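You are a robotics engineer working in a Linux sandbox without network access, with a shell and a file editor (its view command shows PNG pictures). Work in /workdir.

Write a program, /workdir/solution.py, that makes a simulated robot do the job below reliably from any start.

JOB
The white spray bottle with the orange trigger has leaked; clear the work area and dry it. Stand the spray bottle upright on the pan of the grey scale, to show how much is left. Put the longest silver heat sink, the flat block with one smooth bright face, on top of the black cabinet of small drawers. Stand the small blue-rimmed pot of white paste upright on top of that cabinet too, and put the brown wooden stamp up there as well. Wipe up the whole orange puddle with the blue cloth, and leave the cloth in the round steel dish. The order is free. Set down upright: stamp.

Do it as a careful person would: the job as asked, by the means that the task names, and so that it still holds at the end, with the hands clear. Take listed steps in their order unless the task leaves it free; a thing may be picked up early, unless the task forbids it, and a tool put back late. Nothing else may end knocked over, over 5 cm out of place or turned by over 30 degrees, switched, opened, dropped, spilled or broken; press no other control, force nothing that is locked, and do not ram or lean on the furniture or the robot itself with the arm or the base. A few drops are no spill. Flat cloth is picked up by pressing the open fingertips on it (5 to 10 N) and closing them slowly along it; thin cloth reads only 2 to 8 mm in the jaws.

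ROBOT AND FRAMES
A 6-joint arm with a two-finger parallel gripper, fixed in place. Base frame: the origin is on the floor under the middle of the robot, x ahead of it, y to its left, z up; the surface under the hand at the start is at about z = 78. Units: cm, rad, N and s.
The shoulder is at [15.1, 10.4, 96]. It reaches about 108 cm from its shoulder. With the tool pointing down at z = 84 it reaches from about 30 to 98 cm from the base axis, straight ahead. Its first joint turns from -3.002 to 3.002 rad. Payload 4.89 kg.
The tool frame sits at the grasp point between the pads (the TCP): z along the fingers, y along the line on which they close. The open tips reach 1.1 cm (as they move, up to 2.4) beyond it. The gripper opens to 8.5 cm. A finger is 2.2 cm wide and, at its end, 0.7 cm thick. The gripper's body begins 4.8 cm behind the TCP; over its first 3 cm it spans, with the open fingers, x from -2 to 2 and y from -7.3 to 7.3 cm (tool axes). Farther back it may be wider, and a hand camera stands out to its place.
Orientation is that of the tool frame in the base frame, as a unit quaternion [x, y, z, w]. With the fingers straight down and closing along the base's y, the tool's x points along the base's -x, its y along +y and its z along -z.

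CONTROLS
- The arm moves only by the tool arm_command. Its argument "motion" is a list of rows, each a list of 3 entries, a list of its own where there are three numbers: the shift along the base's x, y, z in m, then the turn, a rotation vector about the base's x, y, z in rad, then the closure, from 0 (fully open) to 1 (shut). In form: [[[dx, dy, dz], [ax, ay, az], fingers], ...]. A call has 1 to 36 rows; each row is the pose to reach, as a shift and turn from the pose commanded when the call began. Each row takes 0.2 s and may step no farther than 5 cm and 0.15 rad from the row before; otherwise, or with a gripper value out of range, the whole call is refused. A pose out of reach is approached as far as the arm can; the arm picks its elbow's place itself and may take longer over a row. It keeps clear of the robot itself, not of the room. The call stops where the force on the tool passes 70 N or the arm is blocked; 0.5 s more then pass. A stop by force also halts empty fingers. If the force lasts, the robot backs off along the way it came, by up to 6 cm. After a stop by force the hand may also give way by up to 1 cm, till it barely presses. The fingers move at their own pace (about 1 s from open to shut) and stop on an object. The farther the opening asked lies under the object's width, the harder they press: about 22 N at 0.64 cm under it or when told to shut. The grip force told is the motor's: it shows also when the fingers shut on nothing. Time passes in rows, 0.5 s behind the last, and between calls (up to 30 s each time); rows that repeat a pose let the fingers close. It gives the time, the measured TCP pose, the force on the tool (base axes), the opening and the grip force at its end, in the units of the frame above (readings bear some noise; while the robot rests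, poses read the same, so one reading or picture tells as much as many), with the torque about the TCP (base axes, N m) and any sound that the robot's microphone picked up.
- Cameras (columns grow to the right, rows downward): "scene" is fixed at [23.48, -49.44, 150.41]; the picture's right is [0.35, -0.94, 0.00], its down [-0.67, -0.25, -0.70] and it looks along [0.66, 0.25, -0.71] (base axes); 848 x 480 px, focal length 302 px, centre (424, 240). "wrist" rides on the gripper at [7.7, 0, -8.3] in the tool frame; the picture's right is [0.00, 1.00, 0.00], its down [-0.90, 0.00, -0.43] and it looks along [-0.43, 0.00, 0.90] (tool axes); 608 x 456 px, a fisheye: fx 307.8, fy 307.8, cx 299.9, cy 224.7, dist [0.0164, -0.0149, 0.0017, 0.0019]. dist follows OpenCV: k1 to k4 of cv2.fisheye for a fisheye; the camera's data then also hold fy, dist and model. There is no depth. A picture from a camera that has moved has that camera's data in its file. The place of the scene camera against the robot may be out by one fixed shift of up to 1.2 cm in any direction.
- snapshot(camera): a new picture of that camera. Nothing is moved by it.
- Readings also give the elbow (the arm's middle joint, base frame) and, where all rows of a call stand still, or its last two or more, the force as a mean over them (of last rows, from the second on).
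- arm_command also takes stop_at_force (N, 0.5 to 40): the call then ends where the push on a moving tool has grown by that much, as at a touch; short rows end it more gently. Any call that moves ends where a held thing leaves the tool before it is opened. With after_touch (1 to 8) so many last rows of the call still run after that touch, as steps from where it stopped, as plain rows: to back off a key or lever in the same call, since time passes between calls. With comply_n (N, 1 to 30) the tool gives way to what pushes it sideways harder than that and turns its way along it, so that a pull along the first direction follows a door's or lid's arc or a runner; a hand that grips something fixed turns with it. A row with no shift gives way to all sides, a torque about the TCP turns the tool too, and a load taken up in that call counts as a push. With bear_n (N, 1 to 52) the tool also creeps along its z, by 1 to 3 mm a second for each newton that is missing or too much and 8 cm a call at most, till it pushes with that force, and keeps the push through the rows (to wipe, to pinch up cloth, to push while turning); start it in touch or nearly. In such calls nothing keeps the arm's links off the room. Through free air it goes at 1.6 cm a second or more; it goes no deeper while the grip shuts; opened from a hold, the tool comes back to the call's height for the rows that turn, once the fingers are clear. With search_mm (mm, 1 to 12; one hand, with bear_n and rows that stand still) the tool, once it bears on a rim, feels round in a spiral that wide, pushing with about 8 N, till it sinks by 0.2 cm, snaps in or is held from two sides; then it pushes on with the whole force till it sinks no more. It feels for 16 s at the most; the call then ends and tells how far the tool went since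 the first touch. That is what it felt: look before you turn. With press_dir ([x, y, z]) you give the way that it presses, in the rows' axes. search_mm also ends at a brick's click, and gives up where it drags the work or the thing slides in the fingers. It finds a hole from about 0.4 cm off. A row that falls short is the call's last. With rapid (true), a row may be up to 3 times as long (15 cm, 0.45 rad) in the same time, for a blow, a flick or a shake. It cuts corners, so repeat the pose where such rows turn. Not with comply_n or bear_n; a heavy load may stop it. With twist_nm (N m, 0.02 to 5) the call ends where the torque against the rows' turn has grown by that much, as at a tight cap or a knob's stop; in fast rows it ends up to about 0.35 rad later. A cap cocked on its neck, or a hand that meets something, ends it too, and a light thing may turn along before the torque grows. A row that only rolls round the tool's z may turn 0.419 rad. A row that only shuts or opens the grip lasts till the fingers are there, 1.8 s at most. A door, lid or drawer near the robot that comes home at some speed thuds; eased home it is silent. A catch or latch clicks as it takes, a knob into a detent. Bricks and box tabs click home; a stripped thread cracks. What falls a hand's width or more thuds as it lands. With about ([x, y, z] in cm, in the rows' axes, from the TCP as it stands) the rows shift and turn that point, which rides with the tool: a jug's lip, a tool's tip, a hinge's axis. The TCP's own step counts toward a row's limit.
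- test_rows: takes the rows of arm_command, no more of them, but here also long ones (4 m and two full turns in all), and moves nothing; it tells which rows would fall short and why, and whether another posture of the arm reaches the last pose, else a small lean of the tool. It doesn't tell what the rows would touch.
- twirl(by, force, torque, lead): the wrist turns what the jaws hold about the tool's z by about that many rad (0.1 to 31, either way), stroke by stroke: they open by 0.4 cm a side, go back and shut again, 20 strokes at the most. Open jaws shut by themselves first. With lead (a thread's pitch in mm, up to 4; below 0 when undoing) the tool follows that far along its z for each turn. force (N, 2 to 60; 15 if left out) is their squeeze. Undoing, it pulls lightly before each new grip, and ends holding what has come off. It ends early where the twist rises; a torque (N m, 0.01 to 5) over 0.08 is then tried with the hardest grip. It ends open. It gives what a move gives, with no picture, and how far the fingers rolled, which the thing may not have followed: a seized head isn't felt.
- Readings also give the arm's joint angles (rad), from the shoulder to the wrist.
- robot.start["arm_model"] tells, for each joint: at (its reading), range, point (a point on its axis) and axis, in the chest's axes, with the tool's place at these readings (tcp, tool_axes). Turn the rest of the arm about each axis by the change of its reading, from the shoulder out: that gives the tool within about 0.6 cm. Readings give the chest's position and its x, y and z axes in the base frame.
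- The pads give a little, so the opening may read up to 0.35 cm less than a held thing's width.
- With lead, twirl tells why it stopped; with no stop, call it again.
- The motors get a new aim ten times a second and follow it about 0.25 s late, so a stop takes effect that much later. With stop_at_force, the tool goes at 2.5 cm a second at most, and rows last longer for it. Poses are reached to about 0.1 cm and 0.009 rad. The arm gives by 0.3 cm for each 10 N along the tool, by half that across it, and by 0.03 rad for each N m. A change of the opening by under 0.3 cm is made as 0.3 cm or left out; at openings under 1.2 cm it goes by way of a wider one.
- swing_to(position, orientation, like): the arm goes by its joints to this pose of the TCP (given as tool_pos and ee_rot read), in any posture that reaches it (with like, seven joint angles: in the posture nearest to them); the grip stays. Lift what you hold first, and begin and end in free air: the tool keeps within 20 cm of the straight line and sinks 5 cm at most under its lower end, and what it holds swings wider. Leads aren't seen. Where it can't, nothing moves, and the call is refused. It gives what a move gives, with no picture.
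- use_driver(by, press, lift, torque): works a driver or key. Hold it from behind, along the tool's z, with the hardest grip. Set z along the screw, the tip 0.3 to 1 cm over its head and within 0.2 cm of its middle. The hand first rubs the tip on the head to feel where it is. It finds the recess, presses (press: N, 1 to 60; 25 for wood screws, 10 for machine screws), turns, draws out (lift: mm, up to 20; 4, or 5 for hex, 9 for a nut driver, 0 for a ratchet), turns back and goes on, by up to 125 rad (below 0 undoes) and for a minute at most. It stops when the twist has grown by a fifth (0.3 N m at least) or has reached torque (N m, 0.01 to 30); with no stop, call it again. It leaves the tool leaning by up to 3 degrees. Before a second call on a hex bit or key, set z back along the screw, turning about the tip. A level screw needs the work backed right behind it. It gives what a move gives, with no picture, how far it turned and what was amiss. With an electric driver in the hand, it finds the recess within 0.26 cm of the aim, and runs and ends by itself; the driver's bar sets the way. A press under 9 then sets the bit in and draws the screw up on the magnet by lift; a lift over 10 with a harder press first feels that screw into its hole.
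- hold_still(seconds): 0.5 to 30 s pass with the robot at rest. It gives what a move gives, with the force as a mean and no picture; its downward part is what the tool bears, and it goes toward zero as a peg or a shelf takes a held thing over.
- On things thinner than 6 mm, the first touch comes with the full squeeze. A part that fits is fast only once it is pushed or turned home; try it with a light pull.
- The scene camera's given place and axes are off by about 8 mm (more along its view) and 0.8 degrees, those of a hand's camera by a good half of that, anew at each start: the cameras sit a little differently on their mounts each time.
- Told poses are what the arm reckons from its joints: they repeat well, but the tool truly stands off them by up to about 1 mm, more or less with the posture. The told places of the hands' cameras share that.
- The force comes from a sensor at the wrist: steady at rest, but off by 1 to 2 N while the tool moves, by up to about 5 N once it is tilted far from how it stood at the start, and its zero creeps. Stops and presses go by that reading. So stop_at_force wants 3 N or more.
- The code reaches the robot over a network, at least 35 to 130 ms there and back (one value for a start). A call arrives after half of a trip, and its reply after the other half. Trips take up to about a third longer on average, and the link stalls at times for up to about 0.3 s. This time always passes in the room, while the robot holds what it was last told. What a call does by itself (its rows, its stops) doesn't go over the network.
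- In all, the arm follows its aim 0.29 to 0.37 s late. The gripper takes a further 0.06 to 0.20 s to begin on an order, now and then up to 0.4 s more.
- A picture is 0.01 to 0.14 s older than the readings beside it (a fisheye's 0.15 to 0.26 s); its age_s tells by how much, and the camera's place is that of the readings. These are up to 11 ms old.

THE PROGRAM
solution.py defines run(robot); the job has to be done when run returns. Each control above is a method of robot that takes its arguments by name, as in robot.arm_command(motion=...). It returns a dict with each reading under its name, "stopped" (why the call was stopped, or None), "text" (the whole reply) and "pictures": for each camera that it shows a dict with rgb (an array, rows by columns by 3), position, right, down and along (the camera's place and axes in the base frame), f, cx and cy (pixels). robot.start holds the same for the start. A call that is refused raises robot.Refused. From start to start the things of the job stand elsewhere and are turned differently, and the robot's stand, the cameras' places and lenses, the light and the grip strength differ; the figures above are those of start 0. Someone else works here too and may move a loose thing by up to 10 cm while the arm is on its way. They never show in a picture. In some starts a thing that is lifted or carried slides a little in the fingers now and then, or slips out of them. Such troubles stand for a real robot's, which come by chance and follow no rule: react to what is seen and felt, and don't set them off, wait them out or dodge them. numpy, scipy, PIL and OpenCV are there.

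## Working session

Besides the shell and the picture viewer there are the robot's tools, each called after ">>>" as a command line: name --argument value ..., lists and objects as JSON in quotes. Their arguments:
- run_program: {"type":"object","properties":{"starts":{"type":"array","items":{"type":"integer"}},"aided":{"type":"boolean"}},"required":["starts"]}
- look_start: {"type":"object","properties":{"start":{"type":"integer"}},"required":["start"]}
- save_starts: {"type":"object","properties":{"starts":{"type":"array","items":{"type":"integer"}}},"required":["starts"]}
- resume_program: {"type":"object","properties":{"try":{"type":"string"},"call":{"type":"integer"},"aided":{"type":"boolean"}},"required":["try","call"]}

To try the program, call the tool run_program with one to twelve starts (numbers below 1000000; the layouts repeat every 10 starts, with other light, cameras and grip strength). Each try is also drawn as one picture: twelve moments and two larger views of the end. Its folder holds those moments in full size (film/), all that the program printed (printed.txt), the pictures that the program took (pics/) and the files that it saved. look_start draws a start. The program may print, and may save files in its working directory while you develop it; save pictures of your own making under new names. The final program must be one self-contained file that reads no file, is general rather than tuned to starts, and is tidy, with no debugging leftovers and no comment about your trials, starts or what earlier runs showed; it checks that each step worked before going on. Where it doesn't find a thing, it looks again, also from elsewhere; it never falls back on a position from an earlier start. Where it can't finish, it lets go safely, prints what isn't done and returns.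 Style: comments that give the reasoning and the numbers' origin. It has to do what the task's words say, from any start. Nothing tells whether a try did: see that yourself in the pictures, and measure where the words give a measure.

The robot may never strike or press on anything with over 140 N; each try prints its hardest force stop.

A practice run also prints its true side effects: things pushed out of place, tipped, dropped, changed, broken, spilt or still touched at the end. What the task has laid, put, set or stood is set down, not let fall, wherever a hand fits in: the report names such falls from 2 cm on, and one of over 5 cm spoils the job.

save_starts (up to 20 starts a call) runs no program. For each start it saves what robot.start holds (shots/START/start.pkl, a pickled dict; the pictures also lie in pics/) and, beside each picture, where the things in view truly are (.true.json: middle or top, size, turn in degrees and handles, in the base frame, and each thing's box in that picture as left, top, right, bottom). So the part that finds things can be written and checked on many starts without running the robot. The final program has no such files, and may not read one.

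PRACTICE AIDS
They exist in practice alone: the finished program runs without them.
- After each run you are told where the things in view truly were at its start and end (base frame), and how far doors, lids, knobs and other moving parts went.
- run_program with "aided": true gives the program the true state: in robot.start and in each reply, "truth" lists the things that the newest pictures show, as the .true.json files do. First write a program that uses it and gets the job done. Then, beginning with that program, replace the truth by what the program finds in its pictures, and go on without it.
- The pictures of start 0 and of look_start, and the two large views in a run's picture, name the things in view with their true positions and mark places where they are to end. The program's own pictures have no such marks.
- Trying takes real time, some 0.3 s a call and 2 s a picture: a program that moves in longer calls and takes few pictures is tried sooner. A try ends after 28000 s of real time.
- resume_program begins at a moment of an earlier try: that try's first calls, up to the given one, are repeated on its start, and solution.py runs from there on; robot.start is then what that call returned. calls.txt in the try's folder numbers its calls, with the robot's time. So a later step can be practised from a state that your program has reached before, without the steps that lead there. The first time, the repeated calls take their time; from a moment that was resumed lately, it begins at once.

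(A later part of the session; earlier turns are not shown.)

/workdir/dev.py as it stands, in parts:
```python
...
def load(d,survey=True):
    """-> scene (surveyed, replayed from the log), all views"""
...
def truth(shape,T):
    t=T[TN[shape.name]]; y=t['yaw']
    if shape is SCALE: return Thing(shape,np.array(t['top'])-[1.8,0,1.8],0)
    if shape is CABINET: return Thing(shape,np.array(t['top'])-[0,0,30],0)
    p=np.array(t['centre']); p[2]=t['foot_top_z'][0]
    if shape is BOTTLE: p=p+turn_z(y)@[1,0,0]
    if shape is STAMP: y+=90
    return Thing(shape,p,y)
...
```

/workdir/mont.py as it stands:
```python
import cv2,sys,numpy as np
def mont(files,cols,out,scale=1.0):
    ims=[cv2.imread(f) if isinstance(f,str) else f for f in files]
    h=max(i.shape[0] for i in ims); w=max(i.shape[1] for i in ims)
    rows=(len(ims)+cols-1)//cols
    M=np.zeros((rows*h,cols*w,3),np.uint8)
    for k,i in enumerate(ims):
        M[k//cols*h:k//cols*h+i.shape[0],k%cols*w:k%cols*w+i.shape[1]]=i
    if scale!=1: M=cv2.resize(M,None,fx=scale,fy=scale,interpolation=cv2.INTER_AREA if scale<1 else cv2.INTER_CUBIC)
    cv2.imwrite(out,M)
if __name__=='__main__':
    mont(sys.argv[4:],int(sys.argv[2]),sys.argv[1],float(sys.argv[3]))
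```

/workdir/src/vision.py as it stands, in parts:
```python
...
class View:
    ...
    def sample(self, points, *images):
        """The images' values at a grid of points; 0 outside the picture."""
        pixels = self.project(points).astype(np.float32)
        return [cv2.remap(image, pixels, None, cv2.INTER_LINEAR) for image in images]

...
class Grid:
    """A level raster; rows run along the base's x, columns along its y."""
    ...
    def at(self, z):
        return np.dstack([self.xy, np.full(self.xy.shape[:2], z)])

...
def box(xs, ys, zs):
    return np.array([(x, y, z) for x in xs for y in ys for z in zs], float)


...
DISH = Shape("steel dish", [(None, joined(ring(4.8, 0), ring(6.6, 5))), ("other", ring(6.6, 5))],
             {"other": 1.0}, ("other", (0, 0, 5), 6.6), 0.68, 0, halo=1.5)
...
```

>>> run_program --starts '[0,1,3,4,6,8,10,13]' --aided true

```text
start 0: the program ran to its end; ended at 95 s after 46 calls; force stops 0; side effects: cloth was laid on the spill, not wiped over it; picture: runs/014_start0/film.png
truly, at the start (base frame, cm): bench cleaner bottle middle [48.5, -5.0, 89.2], turned 47.0 degrees; parts scale pan top [71.8, -31.0, 79.8], turned -90.0 degrees; long heat sink middle [61.3, -5.5, 79.4], turned -5.0 degrees; small parts cabinet top top [94.0, 7.0, 108.0], turned -90.0 degrees; thermal paste pot middle [67.6, 14.6, 79.7], turned 129.0 degrees; rubber stamp middle [73.5, 39.5, 81.3], turned -90.0 degrees; microfibre cloth middle [48.1, 39.9, 78.3], its own corners [[31.6, 56.9, 78.3], [31.3, 24.5, 78.4], [63.6, 23.7, 78.3], [63.8, 56.0, 78.5]], 100% lying open; steel dish middle [40.9, -34.4, 80.5], turned -131.0 degrees; bench cleaner bottle trigger middle [46.4, -7.3, 96.0], turned to -0.0 degrees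 (shut 0.0, open 20.0)
truly, at the end (base frame, cm): bench cleaner bottle middle [48.5, -5.0, 89.2], turned 47.0 degrees; parts scale pan top [71.8, -31.0, 79.8], turned -90.0 degrees; long heat sink middle [61.3, -5.5, 79.4], turned -5.0 degrees; thermal paste pot middle [67.6, 14.6, 79.7], turned 129.0 degrees; rubber stamp middle [73.5, 39.5, 81.3], turned -90.0 degrees; microfibre cloth middle [41.3, -34.4, 82.1], its own corners [[37.7, -34.1, 78.6], [36.8, -35.6, 78.7], [37.6, -34.8, 78.8], [38.8, -33.8, 80.5]], 13% lying open; steel dish middle [40.9, -34.3, 80.5], turned -131.0 degrees; bench cleaner bottle trigger middle [46.4, -7.3, 96.0], turned to -0.0 degrees (shut 0.0, open 20.0); parts scale tare button middle [61.4, -36.5, 79.9], slid to -0.0 (shut 0.0, open 0.2); parts scale middle [70.0, -31.0, 78.9], turned -90.0 degrees; lid middle [33.5, -55.5, 78.5], turned -90.0 degrees; small heat sink middle [72.0, -12.0, 80.9], turned -90.0 degrees; hand screwdriver middle [52.2, -66.4, 79.2], turned 10.0 degrees
truly, parts that move: bench cleaner bottle trigger turns from 0 (shut) to 20 (open) degrees: -0 at the start, -0 to -0 on the way, -0 at the end; desk fan speed dial turns from 0 (shut) to 120 (open) degrees: 0 at the start, 0 to 0 on the way, 0 at the end; desk fan vanes turns from 0 (shut) to 180 (open) degrees: 0 at the start, 0 to 0 on the way, 0 at the end; bottom left small parts cabinet drawer slides from 0 (shut) to 125 (open) mm: 0 at the start, 0 to 0 on the way, 0 at the end; third left small parts cabinet drawer slides from 0 (shut) to 125 (open) mm: 0 at the start, 0 to 0 on the way, 0 at the end; second left small parts cabinet drawer slides from 0 (shut) to 125 (open) mm: 0 at the start, 0 to 0 on the way, 0 at the end; top left small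 parts cabinet drawer slides from 0 (shut) to 125 (open) mm: 0 at the start, 0 to 0 on the way, 0 at the end; top second small parts cabinet drawer slides from 0 (shut) to 125 (open) mm: 0 at the start, 0 to 0 on the way, 0 at the end

start 1: the program ran to its end; ended at 107 s after 46 calls; force stops 0; side effects: cloth was laid on the spill, not wiped over it; picture: runs/014_start1/film.png
truly, at the start (base frame, cm): bench cleaner bottle middle [41.5, -11.3, 89.2], turned -65.0 degrees; parts scale pan top [71.8, -36.0, 79.8], turned -90.0 degrees; long heat sink middle [53.5, -12.8, 79.4], turned 131.0 degrees; small parts cabinet top top [94.0, 2.0, 108.0], turned -90.0 degrees; thermal paste pot middle [82.4, 18.0, 79.7], turned -169.0 degrees; rubber stamp middle [73.5, 34.5, 81.3], turned -90.0 degrees; microfibre cloth middle [48.1, 34.9, 78.3], its own corners [[31.6, 51.8, 78.3], [31.3, 19.5, 78.4], [63.6, 18.7, 78.3], [63.8, 50.9, 78.5]], 100% lying open; steel dish middle [39.6, -42.0, 80.5], turned 101.0 degrees; bench cleaner bottle trigger middle [40.2, -8.6, 96.0], turned to -0.0 degrees (shut 0.0, open 20.0)
truly, at the end (base frame, cm): bench cleaner bottle middle [41.5, -11.3, 89.2], turned -65.0 degrees; parts scale pan top [71.8, -36.0, 79.8], turned -90.0 degrees; long heat sink middle [53.5, -12.8, 79.4], turned 131.0 degrees; small parts cabinet top top [94.0, 2.0, 108.0], turned -90.0 degrees; thermal paste pot middle [82.4, 18.0, 79.7], turned -169.0 degrees; rubber stamp middle [73.5, 34.5, 81.3], turned -90.0 degrees; microfibre cloth middle [39.5, -41.8, 81.6], its own corners [[35.1, -36.7, 78.6], [36.7, -50.3, 80.7], [38.5, -47.0, 80.2], [41.5, -38.2, 78.7]], 15% lying open; steel dish middle [39.6, -42.0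, 80.5], turned 101.0 degrees; parts scale tare button middle [61.4, -41.5, 79.9], slid to -0.0 (shut 0.0, open 0.2); bench cleaner bottle trigger middle [40.2, -8.6, 96.0], turned to -0.0 degrees (shut 0.0, open 20.0); parts scale middle [70.0, -36.0, 78.9], turned -90.0 degrees; lid middle [33.5, -60.5, 78.5], turned -90.0 degrees; hand screwdriver middle [52.1, -71.4, 79.2], turned 10.0 degrees; board screw middle [36.6, -69.6, 78.7], turned 98.0 degrees; board screw middle [34.4, -68.7, 78.7], turned 42.0 degrees; white screw pot middle [35.0, -70.0, 79.7], turned -90.0 degrees
truly, parts that move: bench cleaner bottle trigger turns from 0 (shut) to 20 (open) degrees: -0 at the start, -0 to -0 on the way, -0 at the end; desk fan speed dial turns from 0 (shut) to 120 (open) degrees: 0 at the start, 0 to 0 on the way, 0 at the end; desk fan vanes turns from 0 (shut) to 180 (open) degrees: 0 at the start, 0 to 0 on the way, 0 at the end; parts scale tare button slides from 0 (shut) to 2 (open) mm: -0 at the start, -0 to -0 on the way, -0 at the end

start 3: the program ran to its end; ended at 122 s after 56 calls; force stops 0; side effects: spray tipped; cloth was laid on the spill, not wiped over it; picture: runs/014_start3/film.png
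truly, at the start (base frame, cm): bench cleaner bottle middle [42.8, -23.4, 89.2], turned 37.0 degrees; parts scale pan top [71.8, -41.0, 79.8], turned -90.0 degrees; long heat sink middle [41.0, -9.5, 79.4], turned 102.0 degrees; small parts cabinet top top [94.0, -3.0, 108.0], turned -90.0 degrees; thermal paste pot middle [82.5, 9.4, 79.7], turned -92.0 degrees; rubber stamp middle [73.5, 29.5, 81.3], turned -90.0 degrees; microfibre cloth middle [48.1, 29.9, 78.3], its own corners [[31.6, 46.9, 78.3], [31.3, 14.5, 78.4], [63.6, 13.7, 78.3], [63.8, 46.0, 78.5]], 100% lying open; steel dish middle [42.5, -46.9, 80.5], turned -170.0 degrees; bench cleaner bottle trigger middle [40.4, -25.2, 96.0], turned to -0.0 degrees (shut 0.0, open 20.0)
truly, at the end (base frame, cm): bench cleaner bottle middle [47.8, -37.3, 80.2], turned 21.0 degrees; parts scale pan top [71.8, -41.0, 79.8], turned -90.0 degrees; long heat sink middle [41.0, -9.5, 79.4], turned 102.0 degrees; thermal paste pot middle [82.5, 9.4, 79.7], turned -92.0 degrees; rubber stamp middle [73.5, 29.5, 81.3], turned -90.0 degrees; microfibre cloth middle [40.6, -46.9, 81.9], its own corners [[35.0, -46.5, 81.1], [38.9, -53.4, 78.3], [38.3, -50.2, 78.7], [37.3, -47.4, 78.7]], 15% lying open; steel dish middle [40.3, -46.6, 80.5], turned 173.0 degrees; bench cleaner bottle trigger middle [47.4, -44.7, 79.6], turned to -0.0 degrees (shut 0.0, open 20.0); parts scale tare button middle [61.4, -46.5, 79.9], slid to -0.0 (shut 0.0, open 0.2); parts scale middle [70.0, -41.0, 78.9], turned -90.0 degrees; lid middle [33.5, -65.5, 78.5], turned -90.0 degrees; hand screwdriver middle [52.2, -76.4, 79.2], turned 10.0 degrees; small heat sink middle [72.0, -22.0, 80.9], turned -90.0 degrees; board screw middle [36.6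, -74.6, 78.7], turned 98.0 degrees; board screw middle [34.4, -73.7, 78.7], turned 42.0 degrees; white screw pot middle [35.0, -75.0, 79.7], turned -90.0 degrees
truly, parts that move: bench cleaner bottle trigger turns from 0 (shut) to 20 (open) degrees: -0 at the start, -0 to -0 on the way, -0 at the end; desk fan speed dial turns from 0 (shut) to 120 (open) degrees: 0 at the start, 0 to 0 on the way, 0 at the end; desk fan vanes turns from 0 (shut) to 180 (open) degrees: 0 at the start, 0 to 0 on the way, 0 at the end; bottom left small parts cabinet drawer slides from 0 (shut) to 125 (open) mm: 0 at the start, 0 to 0 on the way, 0 at the end; third left small parts cabinet drawer slides from 0 (shut) to 125 (open) mm: 0 at the start, 0 to 0 on the way, 0 at the end; second left small parts cabinet drawer slides from 0 (shut) to 125 (open) mm: 0 at the start, 0 to 0 on the way, 0 at the end; top left small parts cabinet drawer slides from 0 (shut) to 125 (open) mm: 0 at the start, 0 to 0 on the way, 0 at the end; top second small parts cabinet drawer slides from 0 (shut) to 125 (open) mm: 0 at the start, 0 to 0 on the way, 0 at the end

start 4: the program ran to its end; ended at 77 s after 35 calls; force stops 0; side effects: spray tipped; cloth was laid on the spill, not wiped over it; picture: runs/014_start4/film.png
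truly, at the start (base frame, cm): bench cleaner bottle middle [45.9, -17.8, 89.2], turned 80.0 degrees; parts scale pan top [71.8, -36.0, 79.8], turned -90.0 degrees; long heat sink middle [37.0, -13.2, 79.4], turned -97.0 degrees; small parts cabinet top top [94.0, 2.0, 108.0], turned -90.0 degrees; thermal paste pot middle [76.5, 16.9, 79.7], turned -55.0 degrees; rubber stamp middle [73.5, 34.5, 81.3], turned -90.0 degrees; microfibre cloth middle [48.1, 34.9, 78.3], its own corners [[31.6, 51.8, 78.3], [31.3, 19.5, 78.4], [63.6, 18.7, 78.3], [63.8, 50.9, 78.5]], 100% lying open; steel dish middle [45.0, -33.7, 80.5], turned -116.0 degrees; bench cleaner bottle trigger middle [45.4, -20.9, 96.0], turned to -0.0 degrees (shut 0.0, open 20.0)
truly, at the end (base frame, cm): bench cleaner bottle middle [49.0, -29.3, 83.5], turned -13.0 degrees; parts scale pan top [71.8, -36.0, 79.8], turned -90.0 degrees; long heat sink middle [37.0, -13.2, 79.4], turned -97.0 degrees; small parts cabinet top top [94.0, 2.0, 108.0], turned -90.0 degrees; thermal paste pot middle [76.5, 16.9, 79.7], turned -55.0 degrees; rubber stamp middle [73.5, 34.5, 81.3], turned -90.0 degrees; microfibre cloth middle [44.9, -36.6, 82.0], its own corners [[42.3, -33.0, 78.9], [38.6, -29.3, 82.1], [43.6, -38.1, 82.9], [48.2, -34.3, 79.9]], 14% lying open; steel dish middle [44.5, -37.2, 80.5], turned -113.0 degrees; bench cleaner bottle trigger middle [44.6, -35.0, 85.3], turned to -0.0 degrees (shut 0.0, open 20.0); parts scale tare button middle [61.4, -41.5, 79.9], slid to -0.0 (shut 0.0, open 0.2); parts scale middle [70.0, -36.0, 78.9], turned -90.0 degrees; small heat sink middle [72.0, -17.0, 80.9], turned -90.0 degrees; small heat sink middle [72.5, -10.0, 80.9], turned -84.0 degrees;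 small heat sink middle [79.0, -14.0, 80.9], turned -5.0 degrees; small heat sink middle [85.0, -33.0, 79.4], turned -70.0 degrees
truly, parts that move: bench cleaner bottle trigger turns from 0 (shut) to 20 (open) degrees: -0 at the start, -0 to -0 on the way, -0 at the end; desk fan speed dial turns from 0 (shut) to 120 (open) degrees: 0 at the start, 0 to 0 on the way, 0 at the end; third left small parts cabinet drawer slides from 0 (shut) to 125 (open) mm: 0 at the start, 0 to 0 on the way, 0 at the end; bottom left small parts cabinet drawer slides from 0 (shut) to 125 (open) mm: 0 at the start, 0 to 0 on the way, 0 at the end; second left small parts cabinet drawer slides from 0 (shut) to 125 (open) mm: 0 at the start, 0 to 0 on the way, 0 at the end; bottom second small parts cabinet drawer slides from 0 (shut) to 125 (open) mm: 0 at the start, 0 to 0 on the way, 0 at the end; desk fan vanes turns from 0 (shut) to 180 (open) degrees: 0 at the start, 0 to 0 on the way, 0 at the end; top left small parts cabinet drawer slides from 0 (shut) to 125 (open) mm: 0 at the start, 0 to 0 on the way, 0 at the end

start 6: the program ran to its end; ended at 97 s after 46 calls; force stops 0; side effects: spray tipped; cloth was laid on the spill, not wiped over it; picture: runs/014_start6/film.png
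truly, at the start (base frame, cm): bench cleaner bottle middle [42.4, -14.2, 89.2], turned -107.0 degrees; parts scale pan top [71.8, -36.0, 79.8], turned -90.0 degrees; long heat sink middle [61.3, -4.3, 79.4], turned -86.0 degrees; small parts cabinet top top [94.0, 2.0, 108.0], turned -90.0 degrees; thermal paste pot middle [80.1, 7.1, 79.7], turned -20.0 degrees; rubber stamp middle [73.5, 34.5, 81.3], turned -90.0 degrees; microfibre cloth middle [48.1, 34.9, 78.3], its own corners [[31.6, 51.8, 78.3], [31.3, 19.5, 78.4], [63.6, 18.7, 78.3], [63.8, 50.9, 78.5]], 100% lying open; steel dish middle [42.2, -42.3, 80.5], turned 118.0 degrees; bench cleaner bottle trigger middle [43.3, -11.3, 96.0], turned to -0.0 degrees (shut 0.0, open 20.0)
truly, at the end (base frame, cm): bench cleaner bottle middle [57.5, -20.1, 80.4], turned -114.0 degrees; parts scale pan top [71.8, -36.0, 79.8], turned -90.0 degrees; long heat sink middle [61.3, -4.3, 79.4], turned -86.0 degrees; small parts cabinet top top [94.0, 2.0, 108.0], turned -90.0 degrees; thermal paste pot middle [80.1, 7.1, 79.7], turned -20.0 degrees; rubber stamp middle [73.5, 34.5, 81.3], turned -90.0 degrees; microfibre cloth middle [42.7, -42.3, 81.7], its own corners [[40.2, -45.3, 78.8], [36.0, -42.7, 83.3], [40.9, -46.4, 78.7], [43.9, -42.5, 78.6]], 15% lying open; steel dish middle [42.2, -42.2, 80.5], turned 118.0 degrees; parts scale tare button middle [61.4, -41.5, 79.9], slid to -0.0 (shut 0.0, open 0.2); parts scale middle [70.0, -36.0, 78.9], turned -90.0 degrees; lid middle [33.5, -60.5, 78.5], turned -90.0 degrees; bench cleaner bottle trigger middle [64.9, -20.1, 79.7], turned to -0.0 degrees (shut 0.0, open 20.0); hand screwdriver middle [52.1, -71.4, 79.2], turned 10.0 degrees; board screw middle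 [36.6, -69.6, 78.7], turned 98.0 degrees; board screw middle [34.4, -68.7, 78.7], turned 42.0 degrees; white screw pot middle [35.0, -70.0, 79.7], turned -90.0 degrees
truly, parts that move: bench cleaner bottle trigger turns from 0 (shut) to 20 (open) degrees: -0 at the start, -0 to -0 on the way, -0 at the end; desk fan speed dial turns from 0 (shut) to 120 (open) degrees: 0 at the start, 0 to 0 on the way, 0 at the end; desk fan vanes turns from 0 (shut) to 180 (open) degrees: 0 at the start, 0 to 0 on the way, 0 at the end; parts scale tare button slides from 0 (shut) to 2 (open) mm: -0 at the start, -0 to -0 on the way, -0 at the end

start 8: the program ran to its end; ended at 126 s after 56 calls; force stops 0; side effects: cloth was laid on the spill, not wiped over it; picture: runs/014_start8/film.png
truly, at the start (base frame, cm): bench cleaner bottle middle [33.8, -23.0, 89.2], turned 120.0 degrees; parts scale pan top [66.8, -31.0, 79.8], turned -90.0 degrees; long heat sink middle [56.1, -17.6, 79.4], turned -8.0 degrees; small parts cabinet top top [89.0, 7.0, 108.0], turned -90.0 degrees; thermal paste pot middle [74.4, 3.7, 79.7], turned 13.0 degrees; rubber stamp middle [68.5, 39.5, 81.3], turned -90.0 degrees; microfibre cloth middle [43.1, 39.9, 78.3], its own corners [[26.6, 56.8, 78.3], [26.3, 24.5, 78.4], [58.6, 23.7, 78.3], [58.8, 56.0, 78.5]], 100% lying open; steel dish middle [37.9, -39.2, 80.5], turned -163.0 degrees; bench cleaner bottle trigger middle [35.4, -25.7, 96.0], turned to -0.0 degrees (shut 0.0, open 20.0)
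truly, at the end (base frame, cm): bench cleaner bottle middle [33.9, -23.1, 89.2], turned 116.0 degrees; parts scale pan top [66.8, -31.0, 79.8], turned -90.0 degrees; long heat sink middle [56.1, -17.6, 79.4], turned -8.0 degrees; small parts cabinet top top [89.0, 7.0, 108.0], turned -90.0 degrees; thermal paste pot middle [74.4, 3.7, 79.7], turned 13.0 degrees; rubber stamp middle [68.5, 39.5, 81.3], turned -90.0 degrees; microfibre cloth middle [37.8, -39.9, 81.5], its own corners [[29.5, -36.7, 80.8], [32.3, -44.2, 78.3], [33.2, -40.0, 79.3], [37.7, -40.1, 78.6]], 15% lying open; steel dish middle [38.0, -39.6, 80.5], turned -163.0 degrees; bench cleaner bottle trigger middle [35.2, -25.8, 96.0], turned to -0.0 degrees (shut 0.0, open 20.0); parts scale tare button middle [56.4, -36.5, 79.9], slid to -0.0 (shut 0.0, open 0.2); parts scale middle [65.0, -31.0, 78.9], turned -90.0 degrees; lid middle [28.5, -55.5, 78.5], turned -90.0 degrees; hand screwdriver middle [47.1, -66.4, 79.2], turned 10.0 degrees; board screw middle [31.6, -64.6, 78.7], turned 98.0 degrees; board screw middle [29.4, -63.7, 78.7], turned 42.0 degrees; white screw pot middle [30.0, -65.0, 79.7], turned -90.0 degrees
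truly, parts that move: bench cleaner bottle trigger turns from 0 (shut) to 20 (open) degrees: -0 at the start, -0 to -0 on the way, -0 at the end; desk fan speed dial turns from 0 (shut) to 120 (open) degrees: 0 at the start, 0 to 0 on the way, 0 at the end; desk fan vanes turns from 0 (shut) to 180 (open) degrees: 0 at the start, 0 to 0 on the way, 0 at the end; bottom left small parts cabinet drawer slides from 0 (shut) to 125 (open) mm: 0 at the start, 0 to 0 on the way, 0 at the end; third left small parts cabinet drawer slides from 0 (shut) to 125 (open) mm: 0 at the start, 0 to 0 on the way, 0 at the end; second left small parts cabinet drawer slides from 0 (shut) to 125 (open) mm: 0 at the start, 0 to 0 on the way, 0 at the end; top left small parts cabinet drawer slides from 0 (shut) to 125 (open) mm: 0 at the start, 0 to 0 on the way, 0 at the end; top second small parts cabinet drawer slides from 0 (shut) to 125 (open) mm: 0 at the start, 0 to 0 on the way, 0 at the end

start 10: the program ran to its end; ended at 102 s after 47 calls; force stops 0; side effects: cloth was laid on the spill, not wiped over it; picture: runs/014_start10/film.png
truly, at the start (base frame, cm): bench cleaner bottle middle [48.5, -5.0, 89.2], turned 47.0 degrees; parts scale pan top [71.8, -31.0, 79.8], turned -90.0 degrees; long heat sink middle [61.3, -5.5, 79.4], turned -5.0 degrees; small parts cabinet top top [94.0, 7.0, 108.0], turned -90.0 degrees; thermal paste pot middle [67.6, 14.6, 79.7], turned 129.0 degrees; rubber stamp middle [73.5, 39.5, 81.3], turned -90.0 degrees; microfibre cloth middle [48.1, 39.9, 78.3], its own corners [[31.6, 56.8, 78.3], [31.3, 24.5, 78.4], [63.6, 23.7, 78.3], [63.8, 55.9, 78.5]], 100% lying open; steel dish middle [40.9, -34.4,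 80.5], turned -131.0 degrees; bench cleaner bottle trigger middle [46.4, -7.3, 96.0], turned to -0.0 degrees (shut 0.0, open 20.0)
truly, at the end (base frame, cm): bench cleaner bottle middle [48.5, -5.0, 89.2], turned 47.0 degrees; parts scale pan top [71.8, -31.0, 79.8], turned -90.0 degrees; long heat sink middle [61.3, -5.5, 79.4], turned -5.0 degrees; thermal paste pot middle [67.6, 14.6, 79.7], turned 129.0 degrees; rubber stamp middle [73.5, 39.5, 81.3], turned -90.0 degrees; microfibre cloth middle [40.2, -34.5, 81.4], its own corners [[34.4, -30.2, 78.3], [35.7, -40.2, 78.2], [35.6, -34.3, 81.3], [36.5, -33.6, 78.7]], 16% lying open; steel dish middle [41.0, -34.4, 80.5], turned -130.0 degrees; bench cleaner bottle trigger middle [46.4, -7.3, 96.0], turned to -0.0 degrees (shut 0.0, open 20.0); parts scale tare button middle [61.4, -36.5, 79.9], slid to -0.0 (shut 0.0, open 0.2); parts scale middle [70.0, -31.0, 78.9], turned -90.0 degrees; lid middle [33.5, -55.5, 78.5], turned -90.0 degrees; small heat sink middle [72.0, -12.0, 80.9], turned -90.0 degrees; hand screwdriver middle [52.1, -66.4, 79.2], turned 10.0 degrees
truly, parts that move: bench cleaner bottle trigger turns from 0 (shut) to 20 (open) degrees: -0 at the start, -0 to -0 on the way, -0 at the end; desk fan speed dial turns from 0 (shut) to 120 (open) degrees: 0 at the start, 0 to 0 on the way, 0 at the end; desk fan vanes turns from 0 (shut) to 180 (open) degrees: 0 at the start, 0 to 0 on the way, 0 at the end; bottom left small parts cabinet drawer slides from 0 (shut) to 125 (open) mm: 0 at the start, 0 to 0 on the way, 0 at the end; third left small parts cabinet drawer slides from 0 (shut) to 125 (open) mm: 0 at the start, 0 to 0 on the way, 0 at the end; second left small parts cabinet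 drawer slides from 0 (shut) to 125 (open) mm: 0 at the start, 0 to 0 on the way, 0 at the end; top left small parts cabinet drawer slides from 0 (shut) to 125 (open) mm: 0 at the start, 0 to 0 on the way, 0 at the end; top second small parts cabinet drawer slides from 0 (shut) to 125 (open) mm: 0 at the start, 0 to 0 on the way, 0 at the end

start 13: the program ran to its end; ended at 100 s after 46 calls; force stops 0; side effects: spray tipped; cloth was laid on the spill, not wiped over it; picture: runs/014_start13/film.png
truly, at the start (base frame, cm): bench cleaner bottle middle [42.8, -23.4, 89.2], turned 37.0 degrees; parts scale pan top [71.8, -41.0, 79.8], turned -90.0 degrees; long heat sink middle [41.0, -9.5, 79.4], turned 102.0 degrees; small parts cabinet top top [94.0, -3.0, 108.0], turned -90.0 degrees; thermal paste pot middle [82.5, 9.4, 79.7], turned -92.0 degrees; rubber stamp middle [73.5, 29.5, 81.3], turned -90.0 degrees; microfibre cloth middle [48.1, 29.9, 78.3], its own corners [[31.6, 46.9, 78.3], [31.3, 14.5, 78.4], [63.6, 13.7, 78.3], [63.8, 46.0, 78.5]], 100% lying open; steel dish middle [42.5, -46.9, 80.5], turned -170.0 degrees; bench cleaner bottle trigger middle [40.4, -25.2, 96.0], turned to -0.0 degrees (shut 0.0, open 20.0)
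truly, at the end (base frame, cm): bench cleaner bottle middle [56.6, -33.8, 80.8], turned -177.0 degrees; parts scale pan top [71.8, -41.0, 79.8], turned -90.0 degrees; long heat sink middle [41.0, -9.5, 79.4], turned 102.0 degrees; small parts cabinet top top [94.0, -3.0, 108.0], turned -90.0 degrees; thermal paste pot middle [82.5, 9.4, 79.7], turned -92.0 degrees; rubber stamp middle [73.5, 29.5, 81.3], turned -90.0 degrees; microfibre cloth middle [42.5, -46.7, 81.8], its own corners [[46.6, -39.2, 78.6], [39.4, -39.6, 83.2], [43.6, -42.0, 80.4], [41.6, -44.3, 79.1]], 16% lying open; steel dish middle [42.2, -46.9, 80.5], turned -174.0 degrees; bench cleaner bottle trigger middle [60.0, -40.4, 81.4], turned to -0.0 degrees (shut 0.0, open 20.0); parts scale tare button middle [61.4, -46.5, 79.9], slid to -0.0 (shut 0.0, open 0.2); parts scale middle [70.0, -41.0, 78.9], turned -90.0 degrees; lid middle [33.5, -65.5, 78.5], turned -90.0 degrees; hand screwdriver middle [52.2, -76.4, 79.2], turned 10.0 degrees; small heat sink middle [72.0, -22.0, 80.9], turned -90.0 degrees; board screw middle [36.6, -74.6, 78.7], turned 98.0 degrees; board screw middle [34.4, -73.7, 78.7], turned 42.0 degrees
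truly, parts that move: bench cleaner bottle trigger turns from 0 (shut) to 20 (open) degrees: -0 at the start, -0 to -0 on the way, -0 at the end; desk fan speed dial turns from 0 (shut) to 120 (open) degrees: 0 at the start, 0 to 0 on the way, 0 at the end; desk fan vanes turns from 0 (shut) to 180 (open) degrees: 0 at the start, 0 to 0 on the way, 0 at the end; bottom left small parts cabinet drawer slides from 0 (shut) to 125 (open) mm: 0 at the start, 0 to 0 on the way, 0 at the end; third left small parts cabinet drawer slides from 0 (shut) to 125 (open) mm: 0 at the start, 0 to 0 on the way, 0 at the end; second left small parts cabinet drawer slides from 0 (shut) to 125 (open) mm: 0 at the start, 0 to 0 on the way, 0 at the end; top left small parts cabinet drawer slides from 0 (shut) to 125 (open) mm: 0 at the start, 0 to 0 on the way, 0 at the end; top second small parts cabinet drawer slides from 0 (shut) to 125 (open) mm: 0 at the start, 0 to 0 on the way, 0 at the end
```

```bash
cd /workdir; rm -rf lock; python3 - <<'E'
from dev import *
ims={}
for s in (0,1,3,4,6,8,10,13):
    L=open(f'runs/014_start{s}/log.txt').read().split('\n'); v=int([l for l in L if 'VARIANT' in l][0].split()[1])
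    print('==',s,'V',v); [print('  ',l[:170]) for l in L if l.startswith('REL over')]; C=[l for l in L if 'CLOTH' in l]; print(C[-3]); print(C[-1])
    k=[i for i,l in enumerate(L) if 'TRUE bench cleaner' in l]
    if k: print('   bottle moved after',[l[:60] for l in L[:k[0]] if l.startswith('#') and 'view' not in l][-1])
    sc,V=load(f'014_start{s}',False); col=[]
    for w in (V[-3],V[-1]):
        d=truth(DISH,w.T); g=Grid(box((-14,14),(-14,14),(0,))+d.p,.14); im=w.sample(g.at(84),w.rgb)[0][:199,:199,::-1].copy(); cv2.putText(im,f'V{v}',(3,15),0,.6,(0,255,255),2); col.append(im)
    ims[(v,s)]=np.vstack(col)
mont([ims[k] for k in sorted(ims)],8,'v/a.png',1)
E
```

```text
== 0 V 0
   REL over gap 2.32 [0.9, 0.0, -3.4] [[-7, 1, -12], [-6, -4, -13], [-7, 0, -8], [-2, 0, -4]] [[9, -3], [9, 3], [-7, 2], [-5, -6]]
  CLOTH [0.5 0.1 1.9] top 86.9 [(3.2, 78.7), (4.3, 78.7), (3.2, 78.9), (2.3, 80.6)]
  CLOTH [ 0.4 -0.1  1.6] top 86.4 [(3.2, 78.6), (4.3, 78.7), (3.3, 78.8), (2.2, 80.5)]
== 1 V 3
   REL over gap 2.13 [0.2, 0.2, -2.8] [[0, 8, -11], [1, -9, -10], [-1, -5, -8], [1, 3, -5]] [[1, -11], [0, 11], [-1, 10], [-1, -11]]
  CLOTH [-0.2  0.2  1.5] top 86.3 [(6.9, 78.4), (8.5, 80.1), (5.2, 80.5), (4.0, 78.7)]
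  CLOTH [-0.1  0.2  1.1] top 86.1 [(7.0, 78.6), (8.8, 80.7), (5.1, 80.2), (4.2, 78.7)]
== 3 V 5
   REL over gap 2.24 [-0.6, -0.3, -3.4] [[-7, 1, -14], [0, -6, -12], [-1, -1, -9], [-2, 0, -4]] [[6, 3], [-8, 3], [-7, -3], [4, -7]]
  CLOTH [-0.4 -0.4  1.3] top 86.3 [(5.2, 80.8), (8.3, 78.2), (3.2, 78.7), (2.1, 78.6)]
  CLOTH [-1.9  0.   1.4] top 87.2 [(7.5, 81.1), (7.4, 78.3), (5.3, 78.7), (5.2, 78.7)]
   bottle moved after #46 101s travel [42.6, -26.9, 101.0] Fz 23.7 gap 8.48  
== 4 V 6
   REL over gap 0.43 [-0.1, 1.8, -17.9] [[-2, 8, -39], [-8, 7, -26], [0, -1, -6], [4, 7, -25]] [[6, -1], [0, 9], [-8, 7], [-2, -5]]
  CLOTH [0.8 1.5 2.2] top 88.2 [(4.7, 78.9), (10.0, 82.3), (0.6, 82.9), (5.5, 82.1)]
  CLOTH [-0.1 -2.9  1.5] top 87.0 [(2.8, 78.9), (7.8, 82.1), (4.6, 82.9), (3.3, 79.9)]
   bottle moved after #33 76s travel [53.0, -33.6, 110.1] Fz -0.6 gap 8.47  
== 6 V 2
   REL over gap 2.32 [0.3, 0.1, -3.3] [[-6, 0, -13], [-8, 0, -9], [2, 0, -12], [1, 0, -4]] [[6, 4], [-9, 2], [-9, 1], [7, -7]]
  CLOTH [0.5 0.2 1.6] top 87.3 [(3.7, 78.8), (6.5, 83.3), (4.4, 78.7), (1.4, 78.7)]
  CLOTH [ 0.5 -0.1  1.2] top 85.8 [(3.7, 78.8), (6.2, 83.3), (4.4, 78.7), (1.7, 78.6)]
   bottle moved after #36 80s travel [42.2, -22.3, 100.5] Fz 15.8 gap 8.44  
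== 8 V 4
   REL over gap 2.6 [0.0, -0.4, -3.7] [[-6, 3, -11], [-8, -1, -9], [-7, -3, -11], [0, 0, -4]] [[8, 1], [-7, 5], [-5, -6], [8, -3]]
  CLOTH [ 0.  -0.9  1.2] top 86.1 [(9.0, 81.6), (7.4, 78.3), (4.8, 79.5), (0.9, 79.4)]
  CLOTH [-0.2 -0.3  1. ] top 86.1 [(9.0, 80.8), (7.3, 78.3), (4.8, 79.3), (0.6, 78.6)]
== 10 V 1
   REL over gap 2.47 [-0.4, 0.2, -2.9] [[-7, 7, -9], [-2, -7, -11], [-4, -3, -8], [-3, 3, -5]] [[3, -5], [2, 7], [-7, 7], [-3, -9]]
  CLOTH [-0.8  0.2  1.4] top 86.9 [(7.2, 78.3), (7.8, 78.2), (5.3, 81.3), (4.6, 78.8)]
  CLOTH [-0.8 -0.1  0.9] top 85.7 [(7.8, 78.3), (7.9, 78.2), (5.4, 81.3), (4.6, 78.7)]
== 13 V 7
   REL over gap 2.08 [0.1, -0.2, -3.3] [[2, 9, -12], [-3, 6, -13], [0, 6, -9], [0, 3, -3]] [[3, -8], [3, 9], [-5, 7], [-2, -9]]
  CLOTH [0.  0.  1.8] top 86.8 [(9.8, 80.8), (7.9, 83.3), (5.1, 80.6), (2.4, 80.1)]
  CLOTH [0.  0.2 1.3] top 86.1 [(8.7, 78.6), (7.9, 83.2), (5.0, 80.4), (2.8, 79.1)]
   bottle moved after #36 83s travel [42.6, -26.9, 101.0] Fz 25.7 gap 8.56  
```

View /workdir/v/a.png

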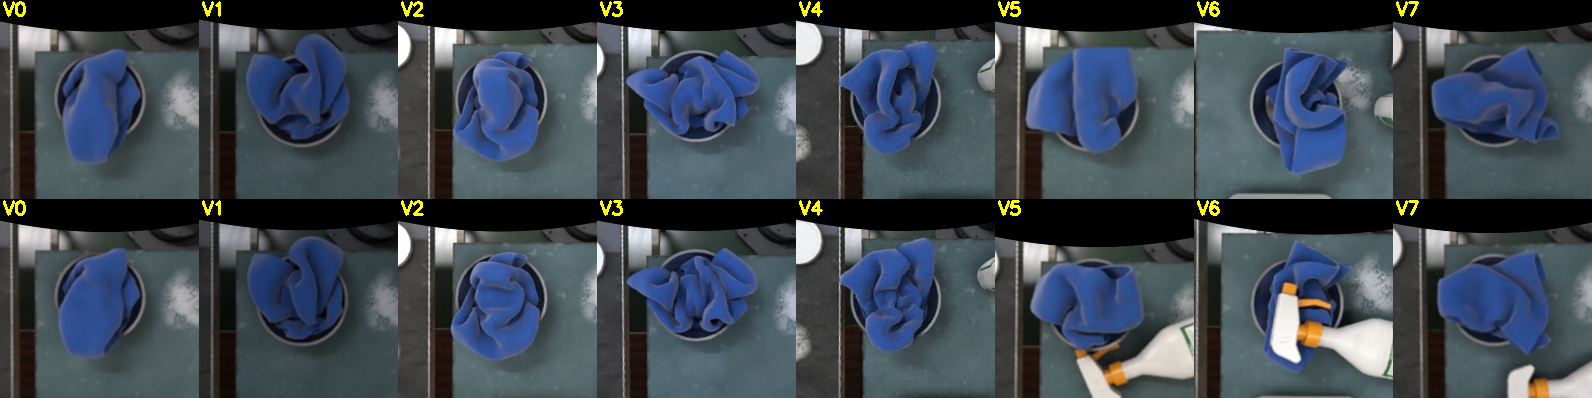

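```bash
cd /workdir && grep -H -E "LOST|TIPPED" runs/008*/log.txt | cut -c6-230; for d in 011_start15 012_start15 012_start19; do echo $d; grep -E "left the tool|TRUE" runs/$d/log.txt | cut -c1-150 | head -12; done; cat src/exp1.py
```

```text
008_start1/log.txt:LOST 112.7 [ 80.6  18.1 116. ] Fz 0.1 gap 8.48  rel [12.7  0.1 34. ] yaw -163 tilt 0 c [81.6, 18.1, 79.7]  
011_start15
up 42.9 [ 40.9 -24.2 109. ] Fz -1.1 gap 0.0 stopped in row 2: the held thing left the tool; the commanded pose is now the measured one rel [ 0.1 -0.1 
012_start15
012_start19
def run(robot):
    a=Arm(robot); out=open('exp.txt','w'); T={}
    def sn():
        for t in robot.snapshot(camera='wrist')['truth']: T[t['name']]=t
    def rel(n):
        sn(); t=T[n]; d=np.array(t['centre'])-a.pose.p
        return f"dz{d[2]:+.1f}/t{t['tilt']}/g{a.gap:.1f}"
    a.travel(pose(52,0,HIGH)); sn()
    for n,dz,sym in (('long heat sink',2.6,180),('thermal paste pot',2.8,0)):
      for lean in (35,22,0,35,22,0,35,22):
        for _ in range(2):
            t=T[n]; c=t['centre']; yaw=(t['yaw']%180 if sym else 0)
            g=pose(c[0],c[1],78+dz,yaw,lean); a.travel(g.backed(9),100); sn()
            if level_distance(T[n]['centre'],c)<0.5: break
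        if t['tilt']>10: print('tipped',file=out); break
        a.move(g,step=0.5,stop_at_force=10); a.set_gap(0); r=[f"F{a.reading['grasp_force']}",rel(n)]
        for z,step in ((2,1),(5,1),(9,4),(14,4),(14.5,0.1),(5,4)):
            a.move(g.shifted(z=z),step=step); r.append(rel(n))
            if a.gap<2: r.append('LOST'); break
        else: a.move(g.shifted(z=-1),step=0.4,stop_at_force=5)
        a.set_gap(8.5); a.move(a.pose.backed(9)); sn()
        print(n[-4:],lean,round(a.reading['time_s']),*r,file=out,flush=True)grep: runs/012_start15/log.txt: No such file or directory
grep: runs/012_start19/log.txt: No such file or directory
```

```bash
cd /workdir && cat runs/011_start15/log.txt | cut -c1-220 | head -14; cat runs/012_start15/exp.txt runs/012_start19/exp.txt | cut -c1-170; grep -h -E "^(lift|up|mid|over) " runs/008*/log.txt | grep -o "rel .*tilt [0-9]*" | awk '{print}' | wc -l
```

```text
== bench cleaner bottle yaw -3.0 lean 0 clear 9
at 37.6 [ 41.  -24.2  99.2] Fz 1.0 gap 8.53  rel [ 0.1 -0.  10. ] yaw 1 tilt 0 c [40.9, -24.2, 89.2]  
lift 41.6 [ 40.8 -24.2 104.2] Fz -5.9 gap 2.4  rel [ 0.  0. 10.] yaw -0 tilt 0 c [40.8, -24.2, 94.2]  
up 42.9 [ 40.9 -24.2 109. ] Fz -1.1 gap 0.0 stopped in row 2: the held thing left the tool; the commanded pose is now the measured one rel [ 0.1 -0.1 19.8] yaw -1 tilt 0 c [40.8, -24.3, 89.2]  
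LOST 46.2 [ 40.8 -24.2 112. ] Fz -0.2 gap 8.53  rel [ 0.1 -0.1 22.8] yaw -1 tilt 0 c [40.8, -24.3, 89.2]  
== bench cleaner bottle yaw -4.0 lean 0 clear 9
at 53.6 [ 40.8 -24.4  99.2] Fz 0.4 gap 8.53  rel [-0.   0.1 10. ] yaw 0 tilt 0 c [40.8, -24.3, 89.2]  
lift 57.5 [ 40.8 -24.3 104.2] Fz -6.5 gap 2.4  rel [ 0.1  0.1 12.8] yaw 0 tilt 1 c [40.7, -24.2, 91.4]  
up 58.8 [ 40.8 -24.3 109. ] Fz -5.9 gap 2.4  rel [ 0.1  0.1 12.8] yaw 0 tilt 1 c [40.7, -24.2, 96.2]  
mid 60.6 [ 56.4 -32.8 109. ] Fz -5.7 gap 2.4  rel [ 0.   0.2 12.8] yaw 0 tilt 1 c [56.4, -32.6, 96.2]  
over 62.5 [ 71.8 -41.  109. ] Fz -5.5 gap 2.4  rel [ 0.1  0.2 12.8] yaw 0 tilt 1 c [71.6, -40.8, 96.2]  
down 65.8 [ 71.7 -41.  103.9] Fz -4.5 gap 2.4 stopped in row 6: the force on the tool changed by as much as was asked; the commanded pos rel [ 0.1  0.1 12.8] yaw 0 tilt 1 c [71.7, -40.8, 91.1]  
done 69.5 [ 71.7 -41.  112.9] Fz -0.7 gap 8.48  rel [ 0.1  0.4 21.9] yaw 0 tilt 0 c [71.7, -40.6, 91.0]  
== long heat sink yaw 86.0 lean 22 clear 2.7
sink 35 24 F40.4 dz-1.3/t0/g5.8 dz-1.3/t0/g5.8 dz-1.2/t0/g5.8 dz-1.2/t0/g5.8 dz-15.3/t0/g4.7 dz-15.7/t0/g0.0 LOST
sink 22 48 F41.0 dz-1.2/t0/g5.8 dz-1.2/t0/g5.8 dz-1.2/t0/g5.8 dz-1.2/t0/g5.8 dz-1.2/t0/g5.8 dz-1.2/t0/g5.8 dz-1.2/t0/g5.8
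sink 0 62 F6.4 dz-3.7/t0/g2.6 dz-3.8/t0/g0.0 LOST
sink 35 82 F41.5 dz-1.3/t0/g5.8 dz-1.3/t0/g5.8 dz-1.3/t0/g5.8 dz-10.3/t0/g4.7 dz-15.2/t0/g0.0 LOST
sink 22 106 F40.9 dz-1.2/t0/g5.8 dz-1.3/t0/g5.8 dz-1.3/t0/g5.8 dz-1.2/t0/g5.8 dz-1.2/t0/g5.8 dz-1.2/t0/g5.8 dz-1.2/t0/g5.8
sink 0 130 F41.0 dz-1.2/t0/g5.8 dz-1.2/t0/g5.8 dz-1.2/t0/g5.8 dz-1.2/t0/g5.8 dz-1.2/t0/g5.8 dz-1.3/t0/g5.8 dz-1.2/t0/g5.8
sink 35 156 F40.8 dz-1.2/t0/g5.8 dz-1.2/t1/g5.8 dz-1.2/t0/g5.8 dz-1.2/t1/g5.8 dz-1.3/t1/g5.8 dz-1.2/t0/g5.8 dz-1.3/t1/g5.8
sink 22 178 F41.0 dz-1.2/t0/g5.8 dz-1.2/t0/g5.8 dz-1.2/t0/g5.8 dz-1.2/t0/g5.8 dz-1.2/t0/g5.8 dz-15.7/t0/g4.6 dz-6.2/t0/g0.0 LOST
 pot 35 198 F40.7 dz-1.1/t0/g6.2 dz-1.1/t0/g6.2 dz-1.1/t1/g6.2 dz-10.1/t0/g5.2 dz-15.2/t0/g0.0 LOST
 pot 22 215 F41.2 dz-1.1/t0/g6.2 dz-1.1/t1/g6.2 dz-6.1/t0/g2.0 dz-10.1/t0/g0.0 LOST
 pot 0 239 F41.2 dz-1.2/t0/g6.2 dz-1.2/t1/g6.2 dz-1.2/t1/g6.2 dz-1.2/t1/g6.2 dz-1.2/t1/g6.2 dz-1.2/t1/g6.2 dz-1.1/t0/g6.2
 pot 35 265 F40.7 dz-1.1/t0/g6.2 dz-1.1/t0/g6.2 dz-1.1/t0/g6.2 dz-1.1/t0/g6.2 dz-1.1/t0/g6.2 dz-1.2/t0/g6.2 dz-1.2/t0/g6.2
 pot 22 289 F41.2 dz-1.0/t0/g6.2 dz-1.0/t0/g6.2 dz-1.1/t0/g6.2 dz-1.0/t1/g6.2 dz-1.0/t0/g6.2 dz-1.0/t0/g6.2 dz-1.1/t1/g6.2
 pot 0 314 F40.5 dz-1.1/t0/g6.2 dz-1.2/t0/g6.2 dz-1.2/t0/g6.2 dz-1.1/t1/g6.2 dz-1.2/t0/g6.2 dz-1.2/t1/g6.2 dz-1.1/t0/g6.2
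 pot 35 339 F40.5 dz-1.1/t0/g6.2 dz-1.1/t0/g6.2 dz-1.1/t1/g6.2 dz-1.1/t0/g6.2 dz-1.0/t0/g6.2 dz-1.1/t0/g6.2 dz-1.1/t0/g6.2
 pot 22 364 F41.2 dz-1.1/t0/g6.2 dz-1.1/t0/g6.2 dz-1.1/t0/g6.2 dz-1.1/t0/g6.2 dz-1.1/t0/g6.2 dz-1.1/t0/g6.2 dz-1.1/t0/g6.2
sink 35 25 F40.0 dz-1.2/t0/g5.8 dz-1.2/t0/g5.8 dz-1.2/t0/g5.8 dz-1.2/t0/g5.8 dz-1.2/t0/g5.8 dz-1.2/t0/g5.8 dz-1.2/t1/g5.8
sink 22 40 F29.5 dz-5.3/t0/g0.0 dz-3.7/t4/g0.0 LOST
sink 0 64 F39.9 dz-1.3/t0/g5.8 dz-1.3/t0/g5.8 dz-1.3/t0/g5.8 dz-1.2/t0/g5.8 dz-1.3/t0/g5.8 dz-1.3/t0/g5.8 dz-1.3/t0/g5.8
sink 35 77 F30.0 dz-7.5/t0/g0.0 dz-4.0/t0/g0.0 LOST
sink 22 101 F40.2 dz-1.2/t0/g5.8 dz-1.2/t1/g5.8 dz-1.2/t0/g5.8 dz-1.2/t0/g5.8 dz-1.2/t0/g5.8 dz-1.2/t0/g5.8 dz-1.2/t0/g5.8
sink 0 126 F40.3 dz-1.2/t0/g5.8 dz-1.2/t0/g5.8 dz-1.2/t0/g5.8 dz-1.2/t0/g5.8 dz-1.2/t0/g5.8 dz-1.3/t0/g5.8 dz-1.3/t0/g5.8
sink 35 147 F40.7 dz-1.8/t0/g5.8 dz-1.9/t1/g5.8 dz-1.8/t1/g5.8 dz-1.9/t1/g5.8 dz-15.2/t0/g4.2 dz-15.7/t0/g0.0 LOST
sink 22 171 F39.8 dz-1.2/t0/g5.8 dz-1.3/t0/g5.8 dz-1.2/t1/g5.8 dz-1.3/t0/g5.8 dz-1.2/t1/g5.8 dz-1.3/t0/g5.8 dz-1.2/t1/g5.8
 pot 35 196 F40.8 dz-1.1/t0/g6.3 dz-1.1/t0/g6.3 dz-1.1/t0/g6.3 dz-1.1/t0/g6.3 dz-1.1/t0/g6.2 dz-1.2/t1/g6.2 dz-1.1/t1/g6.2
 pot 22 222 F40.2 dz-1.1/t0/g6.2 dz-1.1/t0/g6.2 dz-1.2/t1/g6.2 dz-1.2/t0/g6.2 dz-1.1/t0/g6.2 dz-1.2/t0/g6.2 dz-1.2/t0/g6.2
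 pot 0 247 F40.3 dz-1.2/t0/g6.2 dz-1.2/t0/g6.2 dz-1.2/t0/g6.2 dz-1.1/t0/g6.2 dz-1.2/t0/g6.2 dz-1.2/t0/g6.2 dz-1.2/t0/g6.2
 pot 35 273 F40.4 dz-1.1/t0/g6.2 dz-1.1/t0/g6.2 dz-1.0/t0/g6.2 dz-1.2/t1/g6.2 dz-1.1/t0/g6.2 dz-1.1/t0/g6.2 dz-1.1/t0/g6.2
 pot 22 297 F40.2 dz-1.1/t0/g6.2 dz-1.2/t0/g6.2 dz-1.2/t1/g6.2 dz-1.1/t0/g6.2 dz-1.2/t0/g6.2 dz-1.1/t0/g6.2 dz-1.1/t0/g6.2
 pot 0 322 F40.7 dz-1.1/t0/g6.2 dz-1.2/t0/g6.2 dz-1.1/t0/g6.2 dz-1.2/t0/g6.2 dz-1.1/t0/g6.2 dz-1.2/t0/g6.2 dz-1.2/t0/g6.2
 pot 35 347 F40.6 dz-1.1/t0/g6.2 dz-1.1/t0/g6.2 dz-1.2/t0/g6.2 dz-1.2/t0/g6.2 dz-1.1/t0/g6.2 dz-1.1/t0/g6.2 dz-1.2/t0/g6.2
 pot 22 371 F39.9 dz-1.1/t0/g6.2 dz-1.2/t0/g6.2 dz-1.2/t1/g6.2 dz-1.1/t0/g6.2 dz-1.1/t0/g6.2 dz-1.1/t1/g6.2 dz-1.2/t0/g6.2
162
```

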